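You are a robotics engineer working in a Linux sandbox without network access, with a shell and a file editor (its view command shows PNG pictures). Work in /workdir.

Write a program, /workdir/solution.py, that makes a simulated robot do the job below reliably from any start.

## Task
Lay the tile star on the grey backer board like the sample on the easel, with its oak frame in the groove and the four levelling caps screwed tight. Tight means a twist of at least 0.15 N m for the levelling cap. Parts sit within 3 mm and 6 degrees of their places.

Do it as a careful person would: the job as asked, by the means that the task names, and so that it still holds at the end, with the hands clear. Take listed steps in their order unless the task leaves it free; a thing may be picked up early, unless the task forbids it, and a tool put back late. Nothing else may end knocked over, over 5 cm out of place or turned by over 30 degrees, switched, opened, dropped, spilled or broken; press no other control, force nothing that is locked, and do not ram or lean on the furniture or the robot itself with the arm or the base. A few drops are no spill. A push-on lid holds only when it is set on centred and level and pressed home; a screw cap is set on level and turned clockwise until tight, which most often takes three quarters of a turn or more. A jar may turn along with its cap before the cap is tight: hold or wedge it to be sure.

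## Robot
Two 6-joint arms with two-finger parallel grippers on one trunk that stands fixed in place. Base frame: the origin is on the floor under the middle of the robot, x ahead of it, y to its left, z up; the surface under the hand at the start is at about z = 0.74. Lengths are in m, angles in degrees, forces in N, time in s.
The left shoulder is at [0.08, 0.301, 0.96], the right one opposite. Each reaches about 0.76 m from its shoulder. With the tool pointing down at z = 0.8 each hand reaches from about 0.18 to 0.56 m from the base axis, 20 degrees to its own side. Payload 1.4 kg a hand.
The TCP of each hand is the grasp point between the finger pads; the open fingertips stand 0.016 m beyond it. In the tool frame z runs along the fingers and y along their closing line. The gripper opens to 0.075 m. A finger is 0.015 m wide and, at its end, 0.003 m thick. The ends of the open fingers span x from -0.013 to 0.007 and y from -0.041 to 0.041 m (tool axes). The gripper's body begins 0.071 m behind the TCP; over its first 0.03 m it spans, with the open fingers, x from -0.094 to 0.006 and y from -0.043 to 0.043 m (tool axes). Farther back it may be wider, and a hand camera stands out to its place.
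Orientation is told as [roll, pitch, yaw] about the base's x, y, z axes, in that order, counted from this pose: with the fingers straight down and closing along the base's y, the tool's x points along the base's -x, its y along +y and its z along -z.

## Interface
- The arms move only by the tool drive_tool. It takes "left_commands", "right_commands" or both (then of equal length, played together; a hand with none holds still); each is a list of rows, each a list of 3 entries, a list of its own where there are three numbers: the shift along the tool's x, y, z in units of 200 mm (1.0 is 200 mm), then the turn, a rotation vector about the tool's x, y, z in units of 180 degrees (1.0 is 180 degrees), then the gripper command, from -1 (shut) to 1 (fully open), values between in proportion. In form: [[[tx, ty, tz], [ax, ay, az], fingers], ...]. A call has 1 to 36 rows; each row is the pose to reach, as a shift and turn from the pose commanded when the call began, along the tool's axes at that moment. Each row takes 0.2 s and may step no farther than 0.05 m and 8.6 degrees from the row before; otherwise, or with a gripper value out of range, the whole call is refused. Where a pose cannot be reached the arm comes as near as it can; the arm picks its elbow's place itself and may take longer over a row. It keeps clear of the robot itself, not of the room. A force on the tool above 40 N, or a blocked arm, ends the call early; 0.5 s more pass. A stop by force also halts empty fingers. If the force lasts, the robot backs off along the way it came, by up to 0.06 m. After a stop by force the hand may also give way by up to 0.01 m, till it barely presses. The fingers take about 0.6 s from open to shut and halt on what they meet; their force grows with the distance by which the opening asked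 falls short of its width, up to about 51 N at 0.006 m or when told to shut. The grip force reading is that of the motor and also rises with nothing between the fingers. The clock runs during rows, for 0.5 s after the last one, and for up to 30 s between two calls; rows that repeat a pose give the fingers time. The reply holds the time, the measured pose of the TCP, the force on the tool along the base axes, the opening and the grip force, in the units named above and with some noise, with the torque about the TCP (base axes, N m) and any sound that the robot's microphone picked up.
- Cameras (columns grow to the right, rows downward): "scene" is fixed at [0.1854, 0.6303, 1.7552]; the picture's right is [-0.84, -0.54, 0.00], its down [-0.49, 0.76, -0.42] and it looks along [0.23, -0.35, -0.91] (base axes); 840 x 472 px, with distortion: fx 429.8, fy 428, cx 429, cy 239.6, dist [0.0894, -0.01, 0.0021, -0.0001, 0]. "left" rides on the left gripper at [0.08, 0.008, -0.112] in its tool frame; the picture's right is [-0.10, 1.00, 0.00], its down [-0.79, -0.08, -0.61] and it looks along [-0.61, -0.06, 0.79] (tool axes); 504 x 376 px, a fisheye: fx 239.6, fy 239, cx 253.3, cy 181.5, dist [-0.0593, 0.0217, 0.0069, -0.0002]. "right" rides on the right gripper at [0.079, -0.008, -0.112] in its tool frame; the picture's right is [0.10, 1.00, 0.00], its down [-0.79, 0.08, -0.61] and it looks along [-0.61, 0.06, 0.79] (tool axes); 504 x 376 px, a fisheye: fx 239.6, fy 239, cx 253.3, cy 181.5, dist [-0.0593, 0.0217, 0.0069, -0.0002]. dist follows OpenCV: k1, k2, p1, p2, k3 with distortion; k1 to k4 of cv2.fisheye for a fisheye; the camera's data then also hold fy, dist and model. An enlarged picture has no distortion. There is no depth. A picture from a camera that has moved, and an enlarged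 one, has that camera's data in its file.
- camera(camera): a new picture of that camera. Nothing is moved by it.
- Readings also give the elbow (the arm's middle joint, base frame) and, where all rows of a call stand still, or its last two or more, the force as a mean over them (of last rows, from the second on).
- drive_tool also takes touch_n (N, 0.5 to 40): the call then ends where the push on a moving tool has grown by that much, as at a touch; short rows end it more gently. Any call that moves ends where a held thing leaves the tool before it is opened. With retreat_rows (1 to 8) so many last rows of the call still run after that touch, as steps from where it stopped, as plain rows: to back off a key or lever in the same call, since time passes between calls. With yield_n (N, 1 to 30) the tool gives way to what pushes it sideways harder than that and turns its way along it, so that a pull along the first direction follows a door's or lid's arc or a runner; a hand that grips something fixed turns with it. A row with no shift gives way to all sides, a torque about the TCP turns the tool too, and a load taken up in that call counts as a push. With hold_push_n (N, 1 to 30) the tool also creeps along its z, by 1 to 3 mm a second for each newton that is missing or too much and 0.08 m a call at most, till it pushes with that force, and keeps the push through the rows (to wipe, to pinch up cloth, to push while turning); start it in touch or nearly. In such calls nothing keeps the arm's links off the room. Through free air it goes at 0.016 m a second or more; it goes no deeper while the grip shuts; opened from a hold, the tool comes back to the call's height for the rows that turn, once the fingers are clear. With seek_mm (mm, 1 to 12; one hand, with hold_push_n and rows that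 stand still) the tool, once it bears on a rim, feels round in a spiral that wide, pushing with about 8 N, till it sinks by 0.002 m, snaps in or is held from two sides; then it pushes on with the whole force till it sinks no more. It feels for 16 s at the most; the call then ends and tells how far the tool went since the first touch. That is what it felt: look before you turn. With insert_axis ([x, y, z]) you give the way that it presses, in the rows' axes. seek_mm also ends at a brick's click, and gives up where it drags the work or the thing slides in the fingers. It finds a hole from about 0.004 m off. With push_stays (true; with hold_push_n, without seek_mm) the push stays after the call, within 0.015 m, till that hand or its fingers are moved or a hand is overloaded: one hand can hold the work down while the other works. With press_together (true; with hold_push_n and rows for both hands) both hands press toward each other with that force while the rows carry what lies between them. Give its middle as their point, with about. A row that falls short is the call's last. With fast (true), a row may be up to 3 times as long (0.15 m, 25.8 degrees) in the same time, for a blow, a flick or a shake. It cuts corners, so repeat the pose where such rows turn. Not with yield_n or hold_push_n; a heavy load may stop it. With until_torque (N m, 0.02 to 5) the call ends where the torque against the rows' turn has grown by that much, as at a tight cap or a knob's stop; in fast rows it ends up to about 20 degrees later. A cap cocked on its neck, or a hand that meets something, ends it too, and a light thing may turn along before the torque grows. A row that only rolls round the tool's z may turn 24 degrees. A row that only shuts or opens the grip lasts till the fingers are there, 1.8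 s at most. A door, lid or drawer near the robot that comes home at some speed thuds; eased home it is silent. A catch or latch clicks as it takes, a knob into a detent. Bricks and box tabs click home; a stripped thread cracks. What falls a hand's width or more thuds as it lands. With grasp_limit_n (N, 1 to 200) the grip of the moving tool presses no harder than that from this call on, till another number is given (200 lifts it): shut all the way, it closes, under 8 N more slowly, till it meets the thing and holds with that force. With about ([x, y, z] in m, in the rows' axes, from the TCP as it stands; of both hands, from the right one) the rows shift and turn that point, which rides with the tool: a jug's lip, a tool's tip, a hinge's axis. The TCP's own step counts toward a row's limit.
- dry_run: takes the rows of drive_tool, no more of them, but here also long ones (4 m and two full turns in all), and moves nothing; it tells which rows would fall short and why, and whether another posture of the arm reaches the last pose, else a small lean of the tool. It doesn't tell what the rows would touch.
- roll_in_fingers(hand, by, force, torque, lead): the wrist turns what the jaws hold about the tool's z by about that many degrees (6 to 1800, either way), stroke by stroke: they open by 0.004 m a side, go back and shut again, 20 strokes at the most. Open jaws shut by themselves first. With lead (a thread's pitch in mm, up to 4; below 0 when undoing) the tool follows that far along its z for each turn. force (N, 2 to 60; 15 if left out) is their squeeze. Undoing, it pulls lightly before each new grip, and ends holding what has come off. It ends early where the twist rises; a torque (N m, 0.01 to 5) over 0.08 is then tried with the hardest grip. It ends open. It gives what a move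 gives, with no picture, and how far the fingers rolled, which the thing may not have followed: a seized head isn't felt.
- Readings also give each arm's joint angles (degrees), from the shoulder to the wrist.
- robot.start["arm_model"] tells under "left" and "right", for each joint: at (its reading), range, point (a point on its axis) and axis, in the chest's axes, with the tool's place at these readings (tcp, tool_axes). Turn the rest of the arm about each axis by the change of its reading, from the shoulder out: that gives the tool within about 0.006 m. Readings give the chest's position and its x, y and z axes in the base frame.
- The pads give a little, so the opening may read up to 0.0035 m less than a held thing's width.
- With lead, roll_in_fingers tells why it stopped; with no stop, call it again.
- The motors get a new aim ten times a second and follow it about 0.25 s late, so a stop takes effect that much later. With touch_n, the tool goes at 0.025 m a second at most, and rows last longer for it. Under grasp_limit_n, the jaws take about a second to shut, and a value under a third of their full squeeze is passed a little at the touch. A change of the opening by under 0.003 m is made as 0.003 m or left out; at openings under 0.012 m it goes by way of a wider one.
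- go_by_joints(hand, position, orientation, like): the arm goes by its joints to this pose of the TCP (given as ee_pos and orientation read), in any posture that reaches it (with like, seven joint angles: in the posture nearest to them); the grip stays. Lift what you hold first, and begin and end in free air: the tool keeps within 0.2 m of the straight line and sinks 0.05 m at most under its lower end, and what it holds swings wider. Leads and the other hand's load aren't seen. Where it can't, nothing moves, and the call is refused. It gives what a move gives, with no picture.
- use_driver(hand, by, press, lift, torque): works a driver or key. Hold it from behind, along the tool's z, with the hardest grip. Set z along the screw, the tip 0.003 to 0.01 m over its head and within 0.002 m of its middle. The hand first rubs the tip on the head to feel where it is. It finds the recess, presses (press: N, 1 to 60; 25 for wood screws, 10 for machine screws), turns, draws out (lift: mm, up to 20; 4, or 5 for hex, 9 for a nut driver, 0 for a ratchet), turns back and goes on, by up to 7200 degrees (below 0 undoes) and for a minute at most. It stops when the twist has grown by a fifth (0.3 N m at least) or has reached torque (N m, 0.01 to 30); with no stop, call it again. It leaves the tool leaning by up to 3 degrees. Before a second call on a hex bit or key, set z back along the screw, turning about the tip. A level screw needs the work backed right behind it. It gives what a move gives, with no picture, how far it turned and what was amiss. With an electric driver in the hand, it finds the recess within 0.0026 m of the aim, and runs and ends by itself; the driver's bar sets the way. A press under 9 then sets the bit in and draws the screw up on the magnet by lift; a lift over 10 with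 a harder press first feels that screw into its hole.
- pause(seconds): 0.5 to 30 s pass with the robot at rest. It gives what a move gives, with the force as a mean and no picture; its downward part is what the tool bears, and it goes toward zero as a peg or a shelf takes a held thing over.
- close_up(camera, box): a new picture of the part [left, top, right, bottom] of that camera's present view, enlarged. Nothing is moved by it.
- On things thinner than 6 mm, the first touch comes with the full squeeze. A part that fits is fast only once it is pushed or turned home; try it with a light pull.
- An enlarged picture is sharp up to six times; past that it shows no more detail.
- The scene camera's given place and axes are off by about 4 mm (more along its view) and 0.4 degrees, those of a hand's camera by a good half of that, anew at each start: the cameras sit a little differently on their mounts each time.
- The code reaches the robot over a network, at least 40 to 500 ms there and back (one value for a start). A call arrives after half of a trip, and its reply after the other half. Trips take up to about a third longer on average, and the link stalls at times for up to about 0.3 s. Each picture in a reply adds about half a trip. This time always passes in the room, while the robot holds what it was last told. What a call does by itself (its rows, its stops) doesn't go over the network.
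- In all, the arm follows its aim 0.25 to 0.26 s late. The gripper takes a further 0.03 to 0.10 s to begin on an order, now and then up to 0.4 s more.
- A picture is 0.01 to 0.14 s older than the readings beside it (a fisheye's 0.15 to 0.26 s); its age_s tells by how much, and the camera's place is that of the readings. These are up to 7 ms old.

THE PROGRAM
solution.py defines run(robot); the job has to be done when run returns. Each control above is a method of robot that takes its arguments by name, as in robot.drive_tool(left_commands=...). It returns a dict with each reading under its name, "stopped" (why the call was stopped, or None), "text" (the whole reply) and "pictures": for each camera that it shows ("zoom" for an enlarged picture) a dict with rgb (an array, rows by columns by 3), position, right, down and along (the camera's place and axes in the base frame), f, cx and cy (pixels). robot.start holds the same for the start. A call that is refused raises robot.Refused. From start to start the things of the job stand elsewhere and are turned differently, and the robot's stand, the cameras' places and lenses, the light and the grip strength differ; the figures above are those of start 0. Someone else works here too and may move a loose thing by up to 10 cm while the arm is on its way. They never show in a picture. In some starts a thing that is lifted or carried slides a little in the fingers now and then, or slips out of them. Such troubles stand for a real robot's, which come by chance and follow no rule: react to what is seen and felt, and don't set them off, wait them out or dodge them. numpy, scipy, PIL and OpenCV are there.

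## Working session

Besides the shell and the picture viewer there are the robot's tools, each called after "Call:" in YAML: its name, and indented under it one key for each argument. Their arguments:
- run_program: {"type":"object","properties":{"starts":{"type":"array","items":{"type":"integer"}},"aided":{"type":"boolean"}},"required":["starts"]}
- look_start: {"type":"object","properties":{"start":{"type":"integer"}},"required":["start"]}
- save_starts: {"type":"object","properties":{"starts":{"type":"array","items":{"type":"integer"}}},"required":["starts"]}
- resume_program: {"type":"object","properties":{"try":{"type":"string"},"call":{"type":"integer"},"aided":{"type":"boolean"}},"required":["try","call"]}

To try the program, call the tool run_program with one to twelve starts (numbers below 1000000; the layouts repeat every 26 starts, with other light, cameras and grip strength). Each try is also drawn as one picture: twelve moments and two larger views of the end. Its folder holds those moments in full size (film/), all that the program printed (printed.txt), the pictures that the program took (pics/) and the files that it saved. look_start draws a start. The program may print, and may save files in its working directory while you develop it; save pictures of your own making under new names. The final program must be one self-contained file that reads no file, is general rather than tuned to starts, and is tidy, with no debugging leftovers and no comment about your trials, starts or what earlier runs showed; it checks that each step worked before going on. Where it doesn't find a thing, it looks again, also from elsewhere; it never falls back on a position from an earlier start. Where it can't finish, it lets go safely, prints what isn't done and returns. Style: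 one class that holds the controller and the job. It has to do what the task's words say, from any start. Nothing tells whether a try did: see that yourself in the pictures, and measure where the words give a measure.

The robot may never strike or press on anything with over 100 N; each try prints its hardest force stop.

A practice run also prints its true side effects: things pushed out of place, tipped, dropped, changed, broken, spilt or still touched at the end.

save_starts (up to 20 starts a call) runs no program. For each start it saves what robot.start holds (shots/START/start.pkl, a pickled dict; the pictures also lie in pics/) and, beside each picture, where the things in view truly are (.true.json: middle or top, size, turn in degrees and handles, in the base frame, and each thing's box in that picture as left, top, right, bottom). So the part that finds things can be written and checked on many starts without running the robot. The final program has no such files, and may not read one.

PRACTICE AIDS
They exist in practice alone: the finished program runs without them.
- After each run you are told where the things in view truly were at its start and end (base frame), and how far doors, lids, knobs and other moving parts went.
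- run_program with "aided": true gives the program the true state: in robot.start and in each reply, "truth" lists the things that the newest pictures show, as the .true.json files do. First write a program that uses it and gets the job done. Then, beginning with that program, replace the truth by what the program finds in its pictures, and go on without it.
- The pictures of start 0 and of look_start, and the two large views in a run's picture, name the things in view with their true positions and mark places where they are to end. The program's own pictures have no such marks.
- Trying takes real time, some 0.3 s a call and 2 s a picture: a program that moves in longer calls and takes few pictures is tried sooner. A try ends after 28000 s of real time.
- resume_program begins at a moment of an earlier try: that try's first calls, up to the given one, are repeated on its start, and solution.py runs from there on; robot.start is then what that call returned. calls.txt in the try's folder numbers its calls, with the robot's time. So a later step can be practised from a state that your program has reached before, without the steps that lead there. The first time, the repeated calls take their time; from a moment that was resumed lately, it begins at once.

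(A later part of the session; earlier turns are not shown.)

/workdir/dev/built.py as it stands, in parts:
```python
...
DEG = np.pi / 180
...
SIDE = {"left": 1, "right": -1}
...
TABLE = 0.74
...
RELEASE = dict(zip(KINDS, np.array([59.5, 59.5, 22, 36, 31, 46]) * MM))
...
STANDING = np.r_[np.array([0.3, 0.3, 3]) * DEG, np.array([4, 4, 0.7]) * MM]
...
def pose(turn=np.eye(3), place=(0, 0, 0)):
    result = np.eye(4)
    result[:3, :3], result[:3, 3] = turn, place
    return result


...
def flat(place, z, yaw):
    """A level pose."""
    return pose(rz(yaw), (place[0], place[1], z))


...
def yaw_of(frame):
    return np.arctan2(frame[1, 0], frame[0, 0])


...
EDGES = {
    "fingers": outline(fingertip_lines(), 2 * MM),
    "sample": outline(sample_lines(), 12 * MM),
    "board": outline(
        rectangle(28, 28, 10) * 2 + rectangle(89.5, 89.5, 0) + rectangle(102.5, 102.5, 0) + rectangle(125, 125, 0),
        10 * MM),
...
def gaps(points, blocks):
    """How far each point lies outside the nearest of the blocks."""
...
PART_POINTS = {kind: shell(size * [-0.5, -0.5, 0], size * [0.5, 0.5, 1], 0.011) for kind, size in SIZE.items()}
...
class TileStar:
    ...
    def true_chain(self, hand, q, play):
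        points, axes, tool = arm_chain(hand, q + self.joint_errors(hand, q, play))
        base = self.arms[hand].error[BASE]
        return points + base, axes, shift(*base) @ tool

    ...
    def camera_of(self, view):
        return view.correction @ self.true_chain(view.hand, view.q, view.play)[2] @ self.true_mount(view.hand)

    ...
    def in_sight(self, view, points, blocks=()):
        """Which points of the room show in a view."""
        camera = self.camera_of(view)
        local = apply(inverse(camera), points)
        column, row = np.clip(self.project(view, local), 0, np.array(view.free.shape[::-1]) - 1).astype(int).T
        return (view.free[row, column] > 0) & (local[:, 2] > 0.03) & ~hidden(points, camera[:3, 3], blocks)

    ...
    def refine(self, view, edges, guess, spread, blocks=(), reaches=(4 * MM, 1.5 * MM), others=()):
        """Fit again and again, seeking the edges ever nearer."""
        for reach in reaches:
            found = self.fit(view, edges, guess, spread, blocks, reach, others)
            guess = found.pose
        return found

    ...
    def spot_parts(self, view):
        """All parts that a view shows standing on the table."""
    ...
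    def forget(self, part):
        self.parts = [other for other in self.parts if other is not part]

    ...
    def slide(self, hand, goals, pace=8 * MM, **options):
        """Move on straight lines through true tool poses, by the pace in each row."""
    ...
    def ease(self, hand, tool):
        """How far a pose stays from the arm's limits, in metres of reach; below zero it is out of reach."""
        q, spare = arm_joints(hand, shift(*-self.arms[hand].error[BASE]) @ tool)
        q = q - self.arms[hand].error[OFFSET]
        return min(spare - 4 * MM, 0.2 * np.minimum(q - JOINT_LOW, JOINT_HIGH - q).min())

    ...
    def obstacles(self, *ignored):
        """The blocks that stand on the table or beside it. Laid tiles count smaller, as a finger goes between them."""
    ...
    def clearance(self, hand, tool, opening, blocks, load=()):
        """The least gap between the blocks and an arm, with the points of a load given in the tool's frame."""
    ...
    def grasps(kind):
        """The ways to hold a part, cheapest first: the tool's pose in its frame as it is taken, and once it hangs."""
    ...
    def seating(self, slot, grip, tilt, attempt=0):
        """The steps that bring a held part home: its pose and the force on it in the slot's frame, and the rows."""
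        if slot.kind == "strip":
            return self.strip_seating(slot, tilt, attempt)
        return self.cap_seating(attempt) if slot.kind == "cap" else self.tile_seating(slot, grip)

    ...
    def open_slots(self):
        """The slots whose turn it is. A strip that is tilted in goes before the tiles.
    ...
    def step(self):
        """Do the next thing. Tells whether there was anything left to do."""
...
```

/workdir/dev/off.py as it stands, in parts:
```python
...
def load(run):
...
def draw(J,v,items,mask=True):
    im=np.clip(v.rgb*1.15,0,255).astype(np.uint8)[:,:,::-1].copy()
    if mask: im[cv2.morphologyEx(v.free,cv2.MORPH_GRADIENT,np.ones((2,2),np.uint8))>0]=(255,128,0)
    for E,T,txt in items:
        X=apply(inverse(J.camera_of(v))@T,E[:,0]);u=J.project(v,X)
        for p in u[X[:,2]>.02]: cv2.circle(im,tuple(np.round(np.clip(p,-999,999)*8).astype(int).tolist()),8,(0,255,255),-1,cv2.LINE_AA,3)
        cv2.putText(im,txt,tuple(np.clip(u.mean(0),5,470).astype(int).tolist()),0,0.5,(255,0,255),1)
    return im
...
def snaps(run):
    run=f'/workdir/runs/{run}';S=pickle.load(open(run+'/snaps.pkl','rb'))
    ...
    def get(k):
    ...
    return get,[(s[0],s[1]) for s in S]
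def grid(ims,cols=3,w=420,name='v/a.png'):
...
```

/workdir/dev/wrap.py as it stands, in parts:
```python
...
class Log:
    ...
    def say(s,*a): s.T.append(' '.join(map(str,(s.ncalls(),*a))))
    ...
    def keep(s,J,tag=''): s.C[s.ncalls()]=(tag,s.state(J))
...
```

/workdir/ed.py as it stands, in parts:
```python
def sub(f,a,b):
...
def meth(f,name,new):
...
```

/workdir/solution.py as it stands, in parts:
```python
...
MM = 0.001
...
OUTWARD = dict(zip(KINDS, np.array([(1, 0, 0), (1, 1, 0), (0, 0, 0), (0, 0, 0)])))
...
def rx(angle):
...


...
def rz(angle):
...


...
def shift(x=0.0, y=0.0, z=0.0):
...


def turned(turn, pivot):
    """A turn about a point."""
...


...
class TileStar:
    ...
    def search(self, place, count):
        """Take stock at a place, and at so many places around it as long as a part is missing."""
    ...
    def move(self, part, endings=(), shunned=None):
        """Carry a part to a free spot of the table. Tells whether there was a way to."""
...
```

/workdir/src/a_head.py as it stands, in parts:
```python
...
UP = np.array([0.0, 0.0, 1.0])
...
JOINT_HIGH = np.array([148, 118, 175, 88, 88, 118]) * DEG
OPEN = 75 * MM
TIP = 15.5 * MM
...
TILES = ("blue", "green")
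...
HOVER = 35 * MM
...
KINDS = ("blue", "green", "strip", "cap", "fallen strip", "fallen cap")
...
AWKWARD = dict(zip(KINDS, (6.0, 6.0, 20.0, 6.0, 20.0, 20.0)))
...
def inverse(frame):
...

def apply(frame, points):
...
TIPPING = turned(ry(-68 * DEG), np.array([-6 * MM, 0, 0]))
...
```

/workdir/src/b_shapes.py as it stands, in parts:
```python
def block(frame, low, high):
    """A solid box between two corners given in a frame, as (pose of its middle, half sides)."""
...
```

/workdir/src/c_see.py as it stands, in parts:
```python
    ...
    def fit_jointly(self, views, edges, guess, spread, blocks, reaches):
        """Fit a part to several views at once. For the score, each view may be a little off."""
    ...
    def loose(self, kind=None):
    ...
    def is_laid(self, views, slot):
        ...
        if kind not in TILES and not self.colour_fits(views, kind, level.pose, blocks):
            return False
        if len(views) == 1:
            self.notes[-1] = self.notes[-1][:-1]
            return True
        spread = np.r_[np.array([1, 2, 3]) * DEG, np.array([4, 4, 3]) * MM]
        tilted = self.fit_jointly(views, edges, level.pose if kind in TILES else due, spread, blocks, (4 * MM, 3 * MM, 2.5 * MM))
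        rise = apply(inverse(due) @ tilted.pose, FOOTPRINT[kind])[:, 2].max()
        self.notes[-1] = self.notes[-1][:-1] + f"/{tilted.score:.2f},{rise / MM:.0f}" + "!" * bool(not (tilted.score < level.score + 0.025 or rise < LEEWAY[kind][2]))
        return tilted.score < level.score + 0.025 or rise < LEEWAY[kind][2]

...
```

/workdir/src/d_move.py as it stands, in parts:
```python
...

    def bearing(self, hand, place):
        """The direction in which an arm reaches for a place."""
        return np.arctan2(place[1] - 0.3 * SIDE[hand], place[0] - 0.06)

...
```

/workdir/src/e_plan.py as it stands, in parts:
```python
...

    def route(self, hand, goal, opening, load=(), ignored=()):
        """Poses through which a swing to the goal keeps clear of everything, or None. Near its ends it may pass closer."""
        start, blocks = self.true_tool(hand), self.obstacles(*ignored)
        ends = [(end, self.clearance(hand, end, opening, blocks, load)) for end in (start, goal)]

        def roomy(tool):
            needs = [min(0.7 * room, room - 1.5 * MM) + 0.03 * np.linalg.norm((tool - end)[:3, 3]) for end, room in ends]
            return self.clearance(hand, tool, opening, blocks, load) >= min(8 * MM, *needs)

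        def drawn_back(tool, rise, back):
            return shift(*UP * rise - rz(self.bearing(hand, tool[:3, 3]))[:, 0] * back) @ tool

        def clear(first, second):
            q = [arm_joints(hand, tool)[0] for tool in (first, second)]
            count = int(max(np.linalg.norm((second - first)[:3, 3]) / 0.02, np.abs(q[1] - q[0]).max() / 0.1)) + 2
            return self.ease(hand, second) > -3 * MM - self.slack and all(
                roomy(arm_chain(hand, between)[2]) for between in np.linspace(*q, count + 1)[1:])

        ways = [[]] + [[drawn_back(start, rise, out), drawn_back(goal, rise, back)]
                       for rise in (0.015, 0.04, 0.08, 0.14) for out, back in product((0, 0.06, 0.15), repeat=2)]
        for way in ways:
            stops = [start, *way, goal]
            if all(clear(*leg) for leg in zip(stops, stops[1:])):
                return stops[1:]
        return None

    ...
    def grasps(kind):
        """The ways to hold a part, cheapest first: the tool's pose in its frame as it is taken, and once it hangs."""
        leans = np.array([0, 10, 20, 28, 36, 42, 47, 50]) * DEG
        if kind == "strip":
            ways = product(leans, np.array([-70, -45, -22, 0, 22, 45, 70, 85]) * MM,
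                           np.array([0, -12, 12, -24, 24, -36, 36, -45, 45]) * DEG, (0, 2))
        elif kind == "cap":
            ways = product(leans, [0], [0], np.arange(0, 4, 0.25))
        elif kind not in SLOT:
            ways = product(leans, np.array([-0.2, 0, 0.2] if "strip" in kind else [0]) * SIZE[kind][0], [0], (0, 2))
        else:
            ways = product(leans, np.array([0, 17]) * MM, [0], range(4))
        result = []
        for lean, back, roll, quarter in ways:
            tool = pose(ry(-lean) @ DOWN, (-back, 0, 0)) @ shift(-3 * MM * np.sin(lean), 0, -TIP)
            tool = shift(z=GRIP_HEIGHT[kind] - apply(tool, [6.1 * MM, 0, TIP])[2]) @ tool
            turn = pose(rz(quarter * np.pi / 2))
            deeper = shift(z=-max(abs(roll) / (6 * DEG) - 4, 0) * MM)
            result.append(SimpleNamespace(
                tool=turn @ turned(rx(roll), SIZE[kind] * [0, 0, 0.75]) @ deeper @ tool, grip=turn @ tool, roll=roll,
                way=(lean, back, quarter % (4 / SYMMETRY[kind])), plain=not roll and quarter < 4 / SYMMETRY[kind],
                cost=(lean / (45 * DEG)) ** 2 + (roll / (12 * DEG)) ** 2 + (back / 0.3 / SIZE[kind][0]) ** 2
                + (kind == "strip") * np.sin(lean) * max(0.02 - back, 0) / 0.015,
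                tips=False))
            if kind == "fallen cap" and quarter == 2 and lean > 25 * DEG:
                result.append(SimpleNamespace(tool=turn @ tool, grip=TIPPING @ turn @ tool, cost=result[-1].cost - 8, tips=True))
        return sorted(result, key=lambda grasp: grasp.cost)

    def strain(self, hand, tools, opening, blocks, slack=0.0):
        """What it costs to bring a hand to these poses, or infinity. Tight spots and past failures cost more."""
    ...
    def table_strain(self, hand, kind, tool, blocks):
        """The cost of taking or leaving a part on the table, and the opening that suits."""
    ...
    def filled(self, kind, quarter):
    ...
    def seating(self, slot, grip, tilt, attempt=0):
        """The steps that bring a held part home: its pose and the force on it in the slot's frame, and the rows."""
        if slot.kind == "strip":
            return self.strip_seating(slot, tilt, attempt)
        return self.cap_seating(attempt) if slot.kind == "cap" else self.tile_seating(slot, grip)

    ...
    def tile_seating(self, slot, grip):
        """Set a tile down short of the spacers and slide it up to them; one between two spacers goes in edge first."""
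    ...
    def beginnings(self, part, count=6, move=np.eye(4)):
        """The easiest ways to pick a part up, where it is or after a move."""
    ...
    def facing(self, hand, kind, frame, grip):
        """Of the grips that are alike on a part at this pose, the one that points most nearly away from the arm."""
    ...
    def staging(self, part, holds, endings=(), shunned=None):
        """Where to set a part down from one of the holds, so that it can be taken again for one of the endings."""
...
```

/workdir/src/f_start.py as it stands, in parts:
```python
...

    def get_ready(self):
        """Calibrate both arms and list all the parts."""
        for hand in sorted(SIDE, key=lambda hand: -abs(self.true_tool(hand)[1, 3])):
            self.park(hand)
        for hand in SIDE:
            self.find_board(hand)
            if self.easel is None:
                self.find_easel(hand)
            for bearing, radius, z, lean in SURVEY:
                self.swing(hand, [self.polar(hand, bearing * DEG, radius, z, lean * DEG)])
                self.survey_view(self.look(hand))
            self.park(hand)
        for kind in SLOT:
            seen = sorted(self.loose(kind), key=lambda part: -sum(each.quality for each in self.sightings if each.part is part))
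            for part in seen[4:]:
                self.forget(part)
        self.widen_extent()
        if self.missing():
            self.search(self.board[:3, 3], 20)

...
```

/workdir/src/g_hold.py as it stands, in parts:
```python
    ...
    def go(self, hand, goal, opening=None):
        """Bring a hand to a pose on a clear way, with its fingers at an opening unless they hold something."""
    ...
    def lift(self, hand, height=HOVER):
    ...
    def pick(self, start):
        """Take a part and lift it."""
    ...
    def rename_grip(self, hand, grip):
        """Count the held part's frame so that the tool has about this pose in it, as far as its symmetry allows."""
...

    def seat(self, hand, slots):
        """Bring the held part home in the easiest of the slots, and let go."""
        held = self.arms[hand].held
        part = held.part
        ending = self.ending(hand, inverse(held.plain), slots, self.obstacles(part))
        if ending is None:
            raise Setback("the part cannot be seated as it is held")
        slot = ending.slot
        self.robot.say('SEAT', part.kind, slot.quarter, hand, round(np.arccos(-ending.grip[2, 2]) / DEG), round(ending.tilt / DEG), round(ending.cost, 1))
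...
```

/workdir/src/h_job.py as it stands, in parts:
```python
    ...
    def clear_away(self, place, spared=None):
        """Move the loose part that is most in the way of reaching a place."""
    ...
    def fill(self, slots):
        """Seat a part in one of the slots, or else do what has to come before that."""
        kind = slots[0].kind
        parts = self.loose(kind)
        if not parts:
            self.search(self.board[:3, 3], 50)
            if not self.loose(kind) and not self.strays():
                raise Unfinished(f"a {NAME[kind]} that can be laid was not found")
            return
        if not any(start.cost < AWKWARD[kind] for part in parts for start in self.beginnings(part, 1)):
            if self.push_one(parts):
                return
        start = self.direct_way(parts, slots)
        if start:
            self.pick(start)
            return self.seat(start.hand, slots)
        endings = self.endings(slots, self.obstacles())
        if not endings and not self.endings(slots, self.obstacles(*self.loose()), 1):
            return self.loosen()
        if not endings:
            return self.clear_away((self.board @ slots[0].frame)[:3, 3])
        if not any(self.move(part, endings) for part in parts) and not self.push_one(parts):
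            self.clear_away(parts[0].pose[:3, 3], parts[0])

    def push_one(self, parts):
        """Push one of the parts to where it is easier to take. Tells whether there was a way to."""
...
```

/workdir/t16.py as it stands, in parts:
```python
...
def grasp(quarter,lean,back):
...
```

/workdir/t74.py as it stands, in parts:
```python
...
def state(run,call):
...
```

```bash
cd /workdir && export OMP_NUM_THREADS=1 && cat > t88.py <<'P'
from dev.off import *
get,idx=snaps('053_start31');print([i for i in idx if i[0]<60])
ims=[]
for k,(c,fn) in enumerate(idx):
    if fn=='get_ready' or (c<60 and fn=='views_of'):
        J,v=get(k)
        if v.hand!='left': continue
        F=[f for f in J.spot_parts(v) if f.kind=='strip']
        print(c,[(f.pose[:3,3].round(3),round(yaw_of(f.pose)/DEG),round(f.score,2),round(f.share,2)) for f in F])
        T=flat((0.797,0.214),TABLE,-91*DEG)
        if J.in_sight(v,T[:3,3][None])[0]:
            f=J.refine(v,EDGES['strip'],T,STANDING);print('  true',f.pose[:3,3].round(3),round(f.score,2),round(f.share,2),J.camera_of(v)[:3,3].round(2))
            ims.append(draw(J,v,[(EDGES['strip'],f.pose,'') for f in F],mask=False))
grid(ims,cols=2,w=600)
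P
python3 t88.py
```

```text
[(6, 'find_board'), (8, 'find_board'), (10, 'find_board'), (12, 'find_board'), (14, 'find_board'), (16, 'find_board'), (18, 'find_board'), (19, 'find_board'), (21, 'find_easel'), (23, 'get_ready'), (25, 'get_ready'), (27, 'get_ready'), (29, 'get_ready'), (31, 'get_ready'), (34, 'find_board'), (36, 'find_board'), (38, 'find_board'), (40, 'find_board'), (42, 'find_board'), (44, 'find_board'), (46, 'find_board'), (47, 'find_board'), (49, 'get_ready'), (51, 'get_ready'), (53, 'get_ready'), (55, 'get_ready'), (57, 'get_ready')]
23 []
25 [(array([0.631, 0.261, 0.741]), 89, np.float64(0.92), np.float64(1.0)), (array([0.829, 0.194, 0.74 ]), 86, np.float64(0.88), np.float64(0.68))]
  true [0.792 0.209 0.74 ] 0.35 0.74 [0.41 0.2  1.  ]
27 [(array([0.631, 0.261, 0.739]), 88, np.float64(0.89), np.float64(1.0)), (array([0.828, 0.195, 0.739]), 88, np.float64(0.89), np.float64(0.62))]
  true [0.793 0.213 0.74 ] 0.4 0.69 [0.41 0.37 1.  ]
29 []
31 [(array([0.63 , 0.249, 0.739]), 89, np.float64(0.79), np.float64(0.64))]
```

View /workdir/v/a.png

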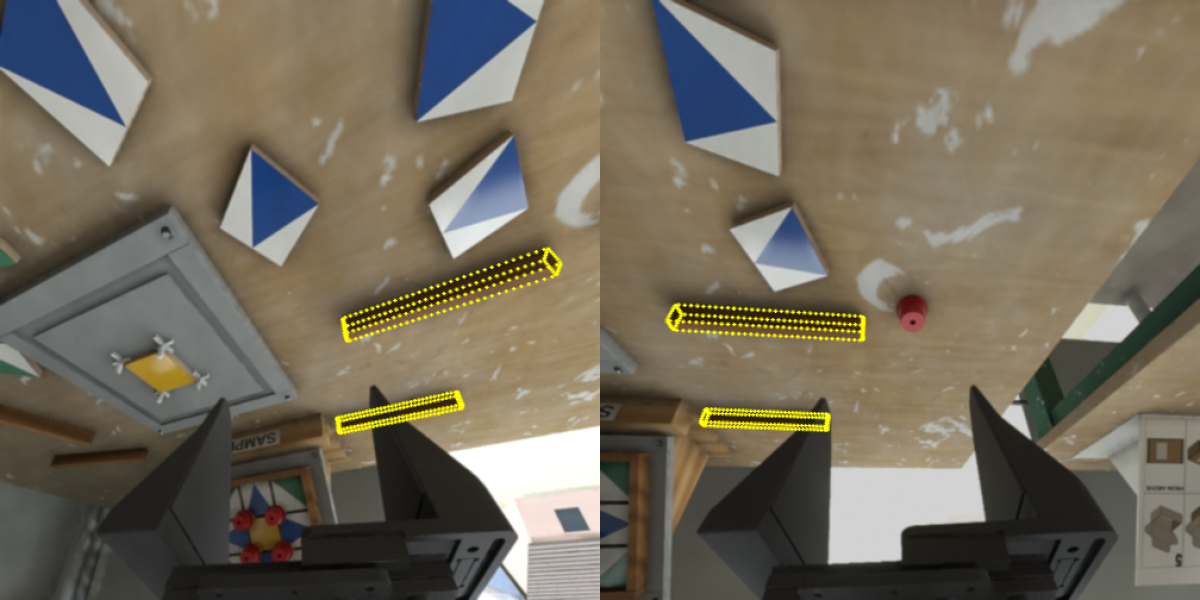

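```bash
cd /workdir && cp -r src src_bak6 && cat ed.py && cat > /tmp/p1.py <<'P'
from ed import *
import re,glob
sub('src/h_job.py','''        if not any(self.move(part, endings) for part in parts) and not self.push_one(parts):
            self.clear_away(parts[0].pose[:3, 3], parts[0])
''','''        if not any(self.move(part, endings) for part in parts) and not any(map(self.fetch, parts)):
            self.clear_away(parts[0].pose[:3, 3], parts[0])

    def fetch(self, part):
        """Carry a part to where it can be taken from more sides, twice at the most. Tells whether it was."""
        if part.cleared >= 2:
            return False
        part.cleared += 1
        return self.move(part)
''')
sub('src/e_plan.py','self.tile_seating(slot, grip)','self.tile_seating(slot, grip, attempt)')
meth('src/e_plan.py','tile_seating','''    def tile_seating(self, slot, grip, attempt):
        """Set a tile down short of the spacers and slide it up to them; one between two spacers goes in edge first.

        Beside a strip that is already laid, the tile's outer edge dips first, and each attempt aims nearer to the strip.
        """
        x, y, z = np.eye(3)
        outward, blue, nearer = OUTWARD[slot.kind], slot.kind == "blue", (0.2, 1.4, 2.2)[attempt]
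        pinched = np.round(np.abs(grip[:3, 1])) * (-0.7 * x if blue else 0.7)
        fence = sum((rz(k * np.pi / 2)[:, 0] for k in range(1 if blue else 2) if self.filled("strip", slot.quarter + k)),
                    np.zeros(3))
        short, home = shift(*(3.5 * outward + (nearer - 2.5) * fence) * MM), shift(*-0.6 * MM * outward)
        entry = short @ shift(y=3.5 * MM) @ turned(rx(6.5 * DEG), -0.028 * y) if blue else short
        steps = [(shift(z=0.028) @ entry, 0 * z, 0), (shift(z=0.007) @ entry, 0 * z, 5)]
        if fence.any():
            dipped = entry @ turned(Rotation.from_rotvec(np.cross(z, fence) * 6.5 * DEG).as_matrix(), 0.028 * fence)
            inside = -4.5 - nearer
            way = [(13, inside, 4), (13, 1, 3), (2, 0.5, 4)] if blue else [(8, inside, 4), (1, inside + 1, 3), (0, 0.5, 4)]
            steps = [(shift(*(rise * z + out * fence) * MM) @ dipped, 0 * z, rows)
                     for rise, out, rows in [(27, inside, 0), *way]]
        steps += [(entry, -1.2 * z, 4), (entry, -1.5 * z, 1)]
        if blue:
            steps += [(shift(y=-4.1 * MM) @ entry, -1.5 * z - 2.5 * y, 5), (shift(y=-0.6 * MM) @ short, -2 * z - 2 * y, 4)]
        return steps + [(home, -1.5 * z - 3 * outward, 5), (home, -1.2 * z - 0.3 * outward + pinched, 2)]
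''')
sub('src/c_see.py','''        self.notes[-1] = self.notes[-1][:-1] + f"/{tilted.score:.2f},{rise / MM:.0f}"''','''        self.notes[-1] = self.notes[-1][:-1] + f"/{tilted.score:.2f},{rise / MM:.0f}"''')
for f in glob.glob('src/*.py'):
    L=open(f).read().split('\n')
    L=[l+'  # DEV' if re.search(r'self\.robot\.(say|keep)\(|self\.notes|self\.last\b|before = held\.taken',l) and not l.endswith('# DEV') else l for l in L]
    open(f,'w').write('\n'.join(L))
P
PYTHONPATH=. python3 /tmp/p1.py && cat > build.sh <<'P'
#!/bin/bash
# build.sh [experiment]: final program (lines marked DEV are left out), or program + dev wrapper + experiment
cd /workdir
if [ -z "$1" ]; then cat src/[a-z]_*.py | grep -v '# DEV$' > solution.py; else cat src/[a-y]_*.py dev/wrap.py "$@" > solution.py; fi
python3 -m py_compile solution.py
P
grep -c "# DEV" src/*.py; ./build.sh && wc -l solution.py && awk 'length>120' solution.py | wc -l && awk 'length>120{print FILENAME": "FNR": "length}' solution.py | awk '{print $3}' | sort -n | uniq -c | tr '\n' ' '; python3 -m pyflakes solution.py 2>&1 | head
```

```text
def sub(f,a,b):
    f='/workdir/src/'+f.split('/')[-1];s=open(f).read();assert s.count(a)==1,(f,s.count(a),a);open(f,'w').write(s.replace(a,b))
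def meth(f,name,new):
    import re
    f='/workdir/src/'+f.split('/')[-1];s=open(f).read();m=re.search(r'(    @staticmethod\n)?    def '+name+r'\(.*?(?=\n\n    (def |@static|# ----)|\n*\Z)',s,re.S);assert m,name
    open(f,'w').write(s[:m.start()]+new.strip('\n')+s[m.end():])
src/a_head.py:0
src/b_shapes.py:1
src/c_see.py:11
src/d_move.py:0
src/e_plan.py:0
src/f_start.py:0
src/g_hold.py:11
src/h_job.py:5
src/z_run.py:0
2174 solution.py
17
      6 121       1 122       4 123       1 126       1 127       1 128       3 129 
python3.13: No module named pyflakes
```

```bash
cd /workdir && cat > lint.py <<'P'
import ast,re,sys,collections
s=open('solution.py').read();T=ast.parse(s)
names=collections.Counter(re.findall(r'[A-Za-z_]\w*',s))
for n in ast.walk(T):
    if isinstance(n,(ast.FunctionDef,ast.ClassDef)) and names[n.name]<2: print('unused def',n.name)
    if isinstance(n,ast.FunctionDef):
        st={x.id for x in ast.walk(n) if isinstance(x,ast.Name) and isinstance(x.ctx,ast.Store)}|{a.arg for a in n.args.args}
        ld={x.id for x in ast.walk(n) if isinstance(x,ast.Name) and isinstance(x.ctx,ast.Load)}
        if st-ld-{'_'}: print(n.name,'unused',st-ld-{'_'})
for n in T.body:
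    if isinstance(n,ast.Assign):
        for x in ast.walk(n.targets[0]):
            if isinstance(x,ast.Name) and names[x.id]<2: print('unused const',x.id)
kw={k.arg for n in ast.walk(T) if isinstance(n,ast.Call) and getattr(n.func,'id','')=='SimpleNamespace' for k in n.keywords}
kw|={n.attr for n in ast.walk(T) if isinstance(n,ast.Attribute) and isinstance(n.ctx,ast.Store)}
ld={n.attr for n in ast.walk(T) if isinstance(n,ast.Attribute) and isinstance(n.ctx,ast.Load)}
print('attrs never read',kw-ld)
for i,l in enumerate(s.split('\n')):
    if len(l)>120: print(i+1,l)
P
python3 lint.py
```

```text
unused def __init__
bearing unused {'self'}
attrs never read set()
54 SIZE = dict(zip(KINDS, np.array([(56, 56, 10), (56, 56, 10), (191, 12, 24), (33, 33, 22), (191, 24, 12), (40, 33, 33)]) * MM))
250     """The kind and pose under which to list a part: top side up if it has two, and exact where it rests on the table."""
291 FINGER = np.array([(-75, -94, 28), (-62, -94, 28), (-40, -58, 18), (-20, -33, 10), (0, -19, 5.7), (TIP / MM, -5, 3)]) * MM
311 BODY = [block(np.eye(4), (-0.1, -0.44, 0), (0.165, 0.44, 0.865)), block(np.eye(4), (-0.1, -0.37, 0), (0.12, 0.37, 1.02))]
348 SURVEY = [(-25, 0.31, 0.97, -2), (-18, 0.48, 0.93, 22), (10, 0.48, 0.93, 22), (38, 0.48, 0.93, 22), (25, 0.31, 0.97, -2)]
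791         """The best fit of a part that is not on the list, however it lies, or None. Standing on the table is likeliest."""
1007         level = max((self.fit_jointly(views, edges, due @ shift(*guess), spread, blocks, (4 * MM, 2 * MM)) for guess in guesses),
1020         tilted = self.fit_jointly(views, edges, level.pose if kind in TILES else due, spread, blocks, (4 * MM, 3 * MM, 2.5 * MM))
1224         """Poses through which a swing to the goal keeps clear of everything, or None. Near its ends it may pass closer."""
1229             needs = [min(0.7 * room, room - 1.5 * MM) + 0.03 * np.linalg.norm((tool - end)[:3, 3]) for end, room in ends]
1278                 result.append(SimpleNamespace(tool=turn @ tool, grip=TIPPING @ turn @ tool, cost=result[-1].cost - 8, tips=True))
1340         Beside a strip that is already laid, the tile's outer edge dips first, and each attempt aims nearer to the strip.
1345         fence = sum((rz(k * np.pi / 2)[:, 0] for k in range(1 if blue else 2) if self.filled("strip", slot.quarter + k)),
1353             way = [(13, inside, 4), (13, 1, 3), (2, 0.5, 4)] if blue else [(8, inside, 4), (1, inside + 1, 3), (0, 0.5, 4)]
1358             steps += [(shift(y=-4.1 * MM) @ entry, -1.5 * z - 2.5 * y, 5), (shift(y=-0.6 * MM) @ short, -2 * z - 2 * y, 4)]
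1459                 free = "".join("+" if self.strain(hand, [frame @ pose(rz(yaw), rise * UP) @ grasp.grip for rise in (0, 0.015)],
1666             seen = sorted(self.loose(kind), key=lambda part: -sum(each.quality for each in self.sightings if each.part is part))
```

```bash
cd /workdir && cat > /tmp/p1.py <<'P'
from ed import *
sub('a_head.py','''SIZE = dict(zip(KINDS, np.array([(56, 56, 10), (56, 56, 10), (191, 12, 24), (33, 33, 22), (191, 24, 12), (40, 33, 33)]) * MM))''',
'''SIZE = dict(zip(KINDS, MM * np.array([(56, 56, 10), (56, 56, 10), (191, 12, 24), (33, 33, 22),
                                      (191, 24, 12), (40, 33, 33)])))''')
sub('b_shapes.py','''The kind and pose under which to list a part: top side up if it has two, and exact where it rests on the table.''','''The kind and pose under which to list a part: right side up if it can be, and level if it is on the table.''')
sub('b_shapes.py','''FINGER = np.array([(-75, -94, 28), (-62, -94, 28), (-40, -58, 18), (-20, -33, 10), (0, -19, 5.7), (TIP / MM, -5, 3)]) * MM''',
'''FINGER = MM * np.array([(-75, -94, 28), (-62, -94, 28), (-40, -58, 18), (-20, -33, 10), (0, -19, 5.7), (15.5, -5, 3)])''')
sub('b_shapes.py','''(0.165, 0.44, 0.865)), block(''','''(0.165, 0.44, 0.865)),
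        block(''')
sub('b_shapes.py','''(10, 0.48, 0.93, 22), (38, 0.48, 0.93, 22), (25''','''(10, 0.48, 0.93, 22), (38, 0.48, 0.93, 22),
          (25''')
sub('c_see.py','''The best fit of a part that is not on the list, however it lies, or None. Standing on the table is likeliest.''','''The best fit of an unlisted part, however it lies, or None. Standing on the table is likeliest.''')
sub('c_see.py','''        level = max((self.fit_jointly(views, edges, due @ shift(*guess), spread, blocks, (4 * MM, 2 * MM)) for guess in guesses),
                    key=lambda found: found.score)''','''        level = max((self.fit_jointly(views, edges, due @ shift(*guess), spread, blocks, (4 * MM, 2 * MM))
                     for guess in guesses), key=lambda found: found.score)''')
sub('c_see.py','''        tilted = self.fit_jointly(views, edges, level.pose if kind in TILES else due, spread, blocks, (4 * MM, 3 * MM, 2.5 * MM))''','''        guess = level.pose if kind in TILES else due
        tilted = self.fit_jointly(views, edges, guess, spread, blocks, (4 * MM, 3 * MM, 2.5 * MM))''')
sub('e_plan.py' if 'def route' in open('src/e_plan.py').read() else 'd_move.py','''Poses through which a swing to the goal keeps clear of everything, or None. Near its ends it may pass closer.''','''Poses through which a swing to the goal keeps clear, or None. Near its ends it may pass closer.''')
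f='e_plan.py' if 'def route' in open('src/e_plan.py').read() else 'd_move.py'
sub(f,'''            needs = [min(0.7 * room, room - 1.5 * MM) + 0.03 * np.linalg.norm((tool - end)[:3, 3]) for end, room in ends]''','''            needs = [min(0.7 * room, room - 1.5 * MM) + 0.03 * np.linalg.norm((tool - end)[:3, 3])
                     for end, room in ends]''')
sub('e_plan.py','''                result.append(SimpleNamespace(tool=turn @ tool, grip=TIPPING @ turn @ tool, cost=result[-1].cost - 8, tips=True))''','''                result.append(SimpleNamespace(tool=turn @ tool, grip=TIPPING @ turn @ tool, cost=result[-1].cost - 8,
                                              tips=True))''')
sub('e_plan.py','''Beside a strip that is already laid, the tile's outer edge dips first, and each attempt aims nearer to the strip.''','''Beside a strip that is laid, the tile's outer edge dips first, and each attempt aims nearer to the strip.''')
sub('e_plan.py','''        fence = sum((rz(k * np.pi / 2)[:, 0] for k in range(1 if blue else 2) if self.filled("strip", slot.quarter + k)),
                    np.zeros(3))''','''        fence = x * self.filled("strip", slot.quarter) + y * (not blue and self.filled("strip", slot.quarter + 1))''')
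sub('e_plan.py','''            way = [(13, inside, 4), (13, 1, 3), (2, 0.5, 4)] if blue else [(8, inside, 4), (1, inside + 1, 3), (0, 0.5, 4)]''','''            way = ([(13, inside, 4), (13, 1, 3), (2, 0.5, 4)] if blue else
                   [(8, inside, 4), (1, inside + 1, 3), (0, 0.5, 4)])''')
sub('e_plan.py','''-1.5 * z - 2.5 * y, 5), (shift(y=-0.6 * MM) @ short''','''-1.5 * z - 2.5 * y, 5),
                      (shift(y=-0.6 * MM) @ short''')
sub('e_plan.py','''                free = "".join("+" if self.strain(hand, [frame @ pose(rz(yaw), rise * UP) @ grasp.grip for rise in (0, 0.015)],
                                                  0.036, blocks) < 2 else " " for yaw in yaws)''','''                stances = ([frame @ pose(rz(yaw), rise * UP) @ grasp.grip for rise in (0, 0.015)] for yaw in yaws)
                free = "".join("+" if self.strain(hand, tools, 0.036, blocks) < 2 else " " for tools in stances)''')
sub('f_start.py','''            seen = sorted(self.loose(kind), key=lambda part: -sum(each.quality for each in self.sightings if each.part is part))
            for part in seen[4:]:''','''            for part in sorted(self.loose(kind), key=self.evidence, reverse=True)[4:]:''')
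sub('f_start.py','''    def get_ready(self):''','''    def evidence(self, part):
        """How well a part has been seen in all."""
        return sum(sighting.quality for sighting in self.sightings if sighting.part is part)

    def get_ready(self):''')
sub('d_move.py','''    def bearing(self, hand, place):''','''    @staticmethod
    def bearing(hand, place):''')
P
PYTHONPATH=. python3 /tmp/p1.py && ./build.sh && python3 lint.py && ./build.sh dev/all.py
```

```text
unused def __init__
attrs never read set()
```

```bash
cd /workdir && export OMP_NUM_THREADS=1 && cat > t89.py <<'P'
from t74 import *
for run,call in (('053_start31',184),('053_start30',234)):
    K=pickle.load(open(f'runs/{run}/keep.pkl','rb'));call=[k for k in sorted(K) if k<=call][-1]
    J=state(run,call);J.slack=0
    slot=J.open_slots()[0];print(run,call,slot.kind,slot.quarter,J.board[:2,3])
    blocks=J.obstacles(*J.loose())
    for hand in SIDE:
        for g in J.grasps('green'):
          for aside in (0,5,8):
            frame=J.board@slot.frame@shift(y=aside*MM)
            steps=J.seating(slot,g.grip,0)[::-1]
            tools=[frame@step@g.grip for step,_,_ in steps[:-1:len(steps)//5+1]+steps[-1:]]
            e=[J.ease(hand,t) for t in tools]
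            if min(e)>-.008:
                c=[J.clearance(hand,t,RELEASE['green'],blocks) for t in tools]
                if min(c)>-.005: print(hand,round(g.way[0]/DEG),g.way[1:],aside,(np.array(e)/MM).round(0),(np.array(c)/MM).round(1))
P
python3 t89.py | sed 's/np.float64//g'
```

```text
053_start31 184 green 0 [ 0.5851 -0.0482]
left 47 ((0.0), 0.0) 0 [21. 21. -3.  1. -1.] [ 1.9  1.1  6.4  9.8 23.9]
left 47 ((0.0), 0.0) 5 [23. 24. -1.  4.  2.] [ 1.9  1.1  6.4 11.  23.9]
left 47 ((0.0), 0.0) 8 [25. 25.  1.  5.  3.] [ 1.9  1.1  6.4 11.3 24.3]
left 50 ((0.0), 0.0) 0 [30. 31.  8. 12. 10.] [-2.  -3.1  6.4  9.8 23.6]
left 50 ((0.0), 0.0) 5 [33. 33. 10. 14. 13.] [-1.3 -3.1  6.4 10.1 23.6]
left 50 ((0.0), 0.0) 8 [34. 35. 12. 16. 14.] [-1.3 -3.1  6.4 10.4 24.1]
left 42 ((0.017), 0.0) 0 [18. 18. -7. -3. -5.] [-2.6 -1.9 -0.   0.6 14.1]
left 42 ((0.017), 0.0) 5 [20. 21. -5. -1. -3.] [-2.6 -1.   0.1  1.8 14.5]
left 42 ((0.017), 0.0) 8 [22. 23. -3.  1. -1.] [-1.1  1.5  3.   4.7 15.4]
left 47 ((0.017), 0.0) 0 [35. 36. 11. 15. 14.] [-2.  -1.9 -0.8  0.2 14.2]
left 47 ((0.017), 0.0) 5 [38. 38. 14. 18. 16.] [-2.  -0.9 -0.   1.7 14.6]
left 47 ((0.017), 0.0) 8 [39. 40. 16. 19. 18.] [-1.1  1.8  2.4  4.6 15.5]
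left 50 ((0.017), 0.0) 0 [45. 45. 22. 26. 25.] [-2.2 -1.9 -1.2 -0.2 14.2]
left 50 ((0.017), 0.0) 5 [47. 48. 25. 29. 27.] [-2.2 -1.  -0.   1.6 14.6]
left 50 ((0.017), 0.0) 8 [49. 50. 26. 30. 29.] [-1.4  1.3  2.1  4.6 15.5]
right 50 ((0.0), 0.0) 0 [25. 21. -1.  3.  1.] [-1.7 -3.5  6.4  9.8 23.6]
right 50 ((0.0), 0.0) 5 [22. 18. -4. -0. -2.] [-1.7 -4.   6.4 10.1 23.6]
right 50 ((0.0), 0.0) 8 [20. 16. -6. -2. -4.] [-2.4 -4.   6.4 10.4 24.1]
right 47 ((0.017), 0.0) 0 [29. 25.  2.  5.  3.] [-2.  -1.9 -0.8  0.2 14.2]
right 47 ((0.017), 0.0) 5 [26. 22. -1.  2.  0.] [-2.  -0.9 -0.   1.7 14.6]
right 47 ((0.017), 0.0) 8 [24. 20. -3.  1. -1.] [-1.1  1.8  2.4  4.6 15.5]
right 50 ((0.017), 0.0) 0 [39. 35. 12. 16. 14.] [-2.2 -1.9 -1.2 -0.2 14.2]
right 50 ((0.017), 0.0) 5 [36. 32.  9. 13. 11.] [-2.2 -1.  -0.   1.6 14.6]
right 50 ((0.017), 0.0) 8 [34. 30.  7. 11.  9.] [-1.4  1.3  2.1  4.6 15.5]
053_start30 233 green 0 [ 0.5791 -0.0885]
left 50 ((0.0), 0.0) 0 [19. 20. -2.  1. -0.] [-1.7 -3.4  6.4  9.8 23.6]
left 50 ((0.0), 0.0) 5 [22. 23.  1.  4.  3.] [-1.6 -2.9  6.4 10.1 23.6]
left 50 ((0.0), 0.0) 8 [24. 25.  2.  6.  4.] [-1.1 -2.9  6.4 10.4 24.1]
left 47 ((0.017), 0.0) 0 [23. 24.  1.  4.  2.] [-2.  -1.9 -0.8  0.2 14.2]
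left 47 ((0.017), 0.0) 5 [26. 27.  4.  7.  5.] [-2.  -0.9 -0.   1.7 14.6]
left 47 ((0.017), 0.0) 8 [28. 29.  6.  9.  7.] [-1.1  1.8  2.4  4.6 15.5]
left 50 ((0.017), 0.0) 0 [32. 34. 11. 15. 13.] [-2.2 -1.9 -1.2 -0.2 14.2]
left 50 ((0.017), 0.0) 5 [36. 37. 14. 18. 16.] [-2.2 -1.  -0.   1.6 14.6]
left 50 ((0.017), 0.0) 8 [37. 39. 16. 19. 18.] [-1.4  1.3  2.1  4.6 15.5]
right 47 ((0.0), 0.0) 0 [34. 30.  6. 10.  8.] [ 1.9  1.   6.4  9.8 23.9]
right 47 ((0.0), 0.0) 5 [31. 28.  3.  7.  5.] [ 1.9  1.   6.4 11.  23.9]
right 47 ((0.0), 0.0) 8 [30. 26.  2.  6.  4.] [ 1.9  1.   6.4 11.3 24.3]
right 50 ((0.0), 0.0) 0 [44. 40. 17. 21. 19.] [-1.7 -3.5  6.4  9.8 23.6]
right 50 ((0.0), 0.0) 5 [41. 37. 14. 18. 16.] [-1.7 -3.6  6.4 10.1 23.6]
right 50 ((0.0), 0.0) 8 [39. 36. 12. 16. 15.] [-2.3 -3.6  6.4 10.4 24.1]
right 42 ((0.017), 0.0) 0 [31. 27.  2.  5.  3.] [-2.6 -1.9 -0.   0.6 14.1]
right 42 ((0.017), 0.0) 5 [28. 25. -1.  3.  0.] [-2.6 -1.   0.1  1.8 14.5]
right 42 ((0.017), 0.0) 8 [27. 23. -2.  1. -1.] [-1.1  1.5  3.   4.7 15.4]
right 47 ((0.017), 0.0) 0 [48. 45. 20. 24. 22.] [-2.  -1.9 -0.8  0.2 14.2]
right 47 ((0.017), 0.0) 5 [46. 42. 18. 21. 19.] [-2.  -0.9 -0.   1.7 14.6]
right 47 ((0.017), 0.0) 8 [44. 40. 16. 20. 18.] [-1.1  1.8  2.4  4.6 15.5]
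right 50 ((0.017), 0.0) 0 [58. 54. 31. 35. 33.] [-2.2 -1.9 -1.2 -0.2 14.2]
right 50 ((0.017), 0.0) 5 [55. 51. 28. 32. 30.] [-2.2 -1.  -0.   1.6 14.6]
right 50 ((0.017), 0.0) 8 [54. 50. 27. 30. 29.] [-1.4  1.3  2.1  4.6 15.5]
```

```bash
cd /workdir && export OMP_NUM_THREADS=1 && cat > /tmp/p1.py <<'P'
from ed import *
sub('e_plan.py','np.array([0, 17]) * MM, [0], range(4))','np.array([0, 4, 6, 8, 17]) * MM, [0], range(4))')
P
PYTHONPATH=. python3 /tmp/p1.py && sed -i 's/for aside in (0,5,8)/for aside in (0,)/; s/if min(c)>-.005/if min(c)>-.001/' t89.py && python3 t89.py | sed 's/np.float64//g'
```

```text
053_start31 184 green 0 [ 0.5851 -0.0482]
left 47 ((0.0), 0.0) 0 [21. 21. -3.  1. -1.] [ 1.9  1.1  6.4  9.8 23.9]
left 47 ((0.004), 0.0) 0 [24. 25.  0.  4.  3.] [ 1.9  2.7  6.8  8.5 21.2]
left 47 ((0.006), 0.0) 0 [26. 26.  2.  6.  4.] [-0.1  1.7  5.7  7.1 19.9]
left 50 ((0.004), 0.0) 0 [34. 34. 11. 15. 14.] [ 1.1  0.4  6.4  7.8 21.1]
left 50 ((0.006), 0.0) 0 [35. 36. 13. 17. 15.] [-0.7  1.1  4.6  6.4 19.9]
right 47 ((0.006), 0.0) 0 [21. 17. -7. -3. -5.] [-0.1  1.7  5.7  7.1 19.9]
right 50 ((0.004), 0.0) 0 [28. 24.  2.  6.  4.] [ 1.1  0.5  6.4  7.8 21.1]
right 50 ((0.006), 0.0) 0 [30. 26.  4.  7.  6.] [-0.7  1.1  4.6  6.4 19.9]
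053_start30 233 green 0 [ 0.5791 -0.0885]
left 47 ((0.006), 0.0) 0 [14. 15. -8. -4. -6.] [-0.1  1.7  5.7  7.1 19.9]
left 50 ((0.004), 0.0) 0 [22. 23.  1.  4.  3.] [ 1.1  0.5  6.4  7.8 21.1]
left 50 ((0.006), 0.0) 0 [24. 25.  2.  6.  4.] [-0.7  1.1  4.6  6.4 19.9]
right 42 ((0.006), 0.0) 0 [22. 18. -8. -4. -6.] [ 1.   2.8  7.1  8.2 19.6]
right 47 ((0.0), 0.0) 0 [34. 30.  6. 10.  8.] [ 1.9  1.   6.4  9.8 23.9]
right 42 ((0.008), 0.0) 0 [23. 20. -6. -2. -4.] [-1.   0.8  6.1  6.8 18.3]
right 47 ((0.004), 0.0) 0 [37. 34.  9. 13. 11.] [ 1.9  2.7  6.8  8.5 21.2]
right 47 ((0.006), 0.0) 0 [39. 35. 11. 15. 13.] [-0.1  1.7  5.7  7.1 19.9]
right 50 ((0.004), 0.0) 0 [47. 43. 20. 24. 22.] [ 1.1  0.5  6.4  7.8 21.1]
right 50 ((0.006), 0.0) 0 [49. 45. 22. 26. 24.] [-0.7  1.1  4.6  6.4 19.9]
```

```bash
cd /workdir && export OMP_NUM_THREADS=1 && cat > /tmp/p1.py <<'P'
from ed import *
sub('e_plan.py','''            ways = product(leans, np.array([0, 4, 6, 8, 17]) * MM, [0], range(4))''',
'''            ways = [*product(leans, [0, 17 * MM], [0], range(4)), *product([48.5 * DEG], [4 * MM], [0], range(4))]''')
s=open('src/e_plan.py').read()
s=s.rstrip('\n')+'''

    def reach_for(self, part):
        """How far the nearest point of a part lies from the base of the nearer arm."""
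        points = apply(part.pose, PART_POINTS[part.kind])
        bases = [self.true_chain(hand, arm.q, 0.0)[0][0] for hand, arm in self.arms.items()]
        return min(np.linalg.norm((points - base)[:, :2], axis=1).min() for base in bases)

    def raking(self, part, strip):
        """The easiest way to lay a strip, held by its end, aslant behind a part and so draw that nearer. Or None."""
        points, others, options = apply(part.pose, PART_POINTS[part.kind]), self.obstacles(part, strip), []
        for hand, slant in product(SIDE, np.array([25, -25, 40, -40]) * DEG):
            bearing = self.bearing(hand, part.pose[:3, 3])
            along, across, _ = rz(bearing + slant).T
            behind = -np.sign(slant) * across
            corner = points[np.argmax(points @ behind)]
            start = flat(corner + 0.018 * behind - 0.045 * along, TABLE + 4 * MM, bearing + slant)
            frames = [shift(z=HOVER) @ start, start, shift(*-0.08 * rz(bearing)[:, 0]) @ start]
            if min(gaps(apply(frame, PART_POINTS["strip"]), others).min() for frame in frames) < 0.01:
                continue
            for grasp in self.grasps("strip"):
                if grasp.plain and grasp.way[1] > 0.06:
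                    cost = grasp.cost + self.strain(hand, [frame @ grasp.grip for frame in frames], 0.012, others)
                    options.append(SimpleNamespace(hand=hand, grip=grasp.grip, frames=frames, cost=cost))
        return min((way for way in options if way.cost < np.inf), key=lambda way: way.cost, default=None)
'''
open('src/e_plan.py','w').write(s)
sub('g_hold.py','''    def seat(self, hand, slots):''','''    def rake(self, part):
        """Draw a part nearer with a loose strip, or set a strip ready for that. Tells whether there was a way to."""
        for strip in sorted(self.loose("strip"), key=lambda each: np.linalg.norm((each.pose - part.pose)[:3, 3])):
            way = strip is not part and self.raking(part, strip)
            if not way:
                continue
            hand, tool = way.hand, self.facing(way.hand, "strip", strip.pose, way.grip)
            cost, opening = self.table_strain(hand, "strip", strip.pose @ tool, self.obstacles(strip))
            self.robot.say('RAKE', hand, round(way.cost, 1), round(cost, 1), way.frames[1][:2, 3], round(yaw_of(way.frames[1]) / DEG))  # DEV
            if cost < 6:
                self.pick(SimpleNamespace(hand=hand, part=strip, tool=tool, grip=tool, opening=opening))
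                self.rename_grip(hand, way.grip)
                tools = [frame @ inverse(self.arms[hand].held.pose) for frame in way.frames]
                self.go(hand, tools[0])
                self.failures.append((hand, tools[0]))
                self.forget(part)
                self.doubts.append(part.pose[:3, 3])
                self.slide(hand, tools[1:], pace=4 * MM)
                self.lift(hand)
                return True
            if self.fetch(strip, [way]):
                return True
        return False

    def seat(self, hand, slots):''')
meth('h_job.py','fetch','''    def fetch(self, part, endings=()):
        """Carry a part to a handier spot, twice at the most. Tells whether it was."""
        if part.cleared >= 2:
            return False
        part.cleared += 1
        return self.move(part, endings)
''')
sub('h_job.py','''        if not any(start.cost < AWKWARD[kind] for part''','''        if any(self.rake(part) for part in self.loose() if self.reach_for(part) > FARTHEST):
            return
        if not any(start.cost < AWKWARD[kind] for part''')
sub('a_head.py','''OPEN = 75 * MM''','''FARTHEST = 0.742
OPEN = 75 * MM''')
P
PYTHONPATH=. python3 /tmp/p1.py && cat > t90.py <<'P'
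from t74 import *
import time,glob
for f in sorted(glob.glob('runs/05[0-3]_start*/keep.pkl')+glob.glob('runs/04[6-9]_start*/keep.pkl')):
    run=f.split('/')[1];K=pickle.load(open(f,'rb'))
    if not K: continue
    J=state(run,sorted(K)[0]);r=[(round(J.reach_for(p),3),p.kind) for p in J.loose()]
    if r and max(r)[0]>.69: print(run,max(r))
J=state('053_start31',sorted(pickle.load(open('runs/053_start31/keep.pkl','rb')))[0])
p=max(J.loose('strip'),key=J.reach_for)
for s in J.loose('strip'):
    t=time.time();w=s is not p and J.raking(p,s)
    if w:
        tool=J.facing(w.hand,'strip',s.pose,w.grip)
        print(s.pose[:2,3],w.hand,w.cost,w.frames[1][:2,3],yaw_of(w.frames[1])/DEG,np.arccos(-w.grip[2,2])/DEG,w.grip[:3,3],J.table_strain(w.hand,'strip',s.pose@tool,J.obstacles(s)),time.time()-t)
        sp=J.staging(s,J.beginnings(s),[w]);print('  staging',sp and (sp.frame[:2,3],sp.cost),time.time()-t)
P
python3 t90.py | sed 's/np.float64//g'
```

```text
048_start5 ((0.756), 'strip')
051_start30 ((0.707), 'cap')
051_start31 ((0.758), 'strip')
051_start39 ((0.698), 'cap')
052_start39 ((0.698), 'cap')
053_start30 ((0.707), 'cap')
053_start31 ((0.758), 'strip')
```

```bash
cd /workdir && export OMP_NUM_THREADS=1 && cat > t91.py <<'P'
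from t74 import *
J=state('053_start31',sorted(pickle.load(open('runs/053_start31/keep.pkl','rb')))[0])
part=max(J.loose('strip'),key=J.reach_for);strip=min((s for s in J.loose('strip') if s is not part),key=lambda s:np.linalg.norm((s.pose-part.pose)[:3,3]))
points, others = apply(part.pose, PART_POINTS[part.kind]), J.obstacles(part, strip)
hand='left'
for slant in np.array([-10,-15,-20,-25,-32,-40])*DEG:
    bearing = J.bearing(hand, part.pose[:3, 3])
    along, across, _ = rz(bearing + slant).T
    behind = -np.sign(slant) * across
    corner = points[np.argmax(points @ behind)]
    start = flat(corner + 0.018 * behind - 0.045 * along, TABLE + 4 * MM, bearing + slant)
    frames = [shift(z=HOVER) @ start, start, shift(*-0.08 * rz(bearing)[:, 0]) @ start]
    print(round(slant/DEG),round(bearing/DEG),start[:2,3],min(gaps(apply(frame, PART_POINTS["strip"]), others).min() for frame in frames))
    for g in J.grasps('strip'):
        if g.plain and g.way[1]>.08 and g.way[0]>.7: print('  ',round(g.way[0]/DEG),[round(J.ease(hand,f@g.grip)/MM) for f in frames],[round(J.clearance(hand,f@g.grip,.012,others)/MM) for f in frames])
P
python3 t91.py | sed 's/np.float64//g'
```

```text
-10 -7 [0.7951 0.3288] 0.025589451020009268
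   42 [2, 4, 80] [61, 23, 21]
   47 [20, 22, 98] [45, 11, 21]
   50 [31, 32, 108] [38, 5, 20]
-15 -7 [0.7979 0.332 ] 0.017349431197208703
   42 [-11, -8, 67] [61, 21, 15]
   47 [7, 9, 84] [43, 9, 14]
   50 [17, 18, 93] [36, 2, 13]
-20 -7 [0.801  0.3349] 0.01678137747497775
   42 [-25, -22, 52] [61, 20, 17]
   47 [-8, -6, 67] [42, 7, 16]
   50 [1, 3, 76] [34, 0, 15]
-25 -7 [0.8043 0.3375] 0.01863160153733636
   42 [-42, -39, 34] [61, 26, 18]
   47 [-26, -24, 48] [47, 20, 16]
   50 [-17, -16, 57] [40, 18, 15]
-32 -7 [0.8093 0.3407] 0.02920302893431167
   42 [-68, -65, 7] [61, 26, 24]
   47 [-54, -52, 19] [61, 26, 22]
   50 [-47, -45, 26] [56, 21, 21]
-40 -7 [0.8154 0.3436] 0.0438486453582451
   42 [-102, -99, -28] [61, 26, 26]
   47 [-91, -89, -19] [61, 26, 26]
   50 [-84, -83, -14] [56, 21, 21]
```

```bash
cd /workdir && export OMP_NUM_THREADS=1 && cat > /tmp/p1.py <<'P'
from ed import *
sub('e_plan.py','''np.array([25, -25, 40, -40]) * DEG):
            bearing = self.bearing(hand, part.pose[:3, 3])
            along, across, _ = rz(bearing + slant).T
''','''np.array([15, -15, 28, -28]) * DEG):
            yaw = self.bearing(hand, part.pose[:3, 3]) + slant
            along, across, _ = rz(yaw).T
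''')
sub('e_plan.py','''            start = flat(corner + 0.018 * behind - 0.045 * along, TABLE + 4 * MM, bearing + slant)
            frames = [shift(z=HOVER) @ start, start, shift(*-0.08 * rz(bearing)[:, 0]) @ start]
''','''            frames = [flat(corner + (aside * behind - back * along) * MM, TABLE + rise * MM, yaw)
                      for aside, back, rise in ((18, 55, 35), (18, 55, 4), (7, 55, 4), (-30, 105, 4))]
''')
P
PYTHONPATH=. python3 /tmp/p1.py && python3 t90.py | sed 's/np.float64//g' | tail -n +8
```

```text
[0.6243 0.2665] left 3.826102930163402 [0.7887 0.3358] -22.23802373497548 50.0 [-0.0954  0.      0.0316] (inf, (0.034)) 0.08729934692382812
  staging (array([0.4538, 0.378 ]), (6.399064734927348)) 1.5902152061462402
```

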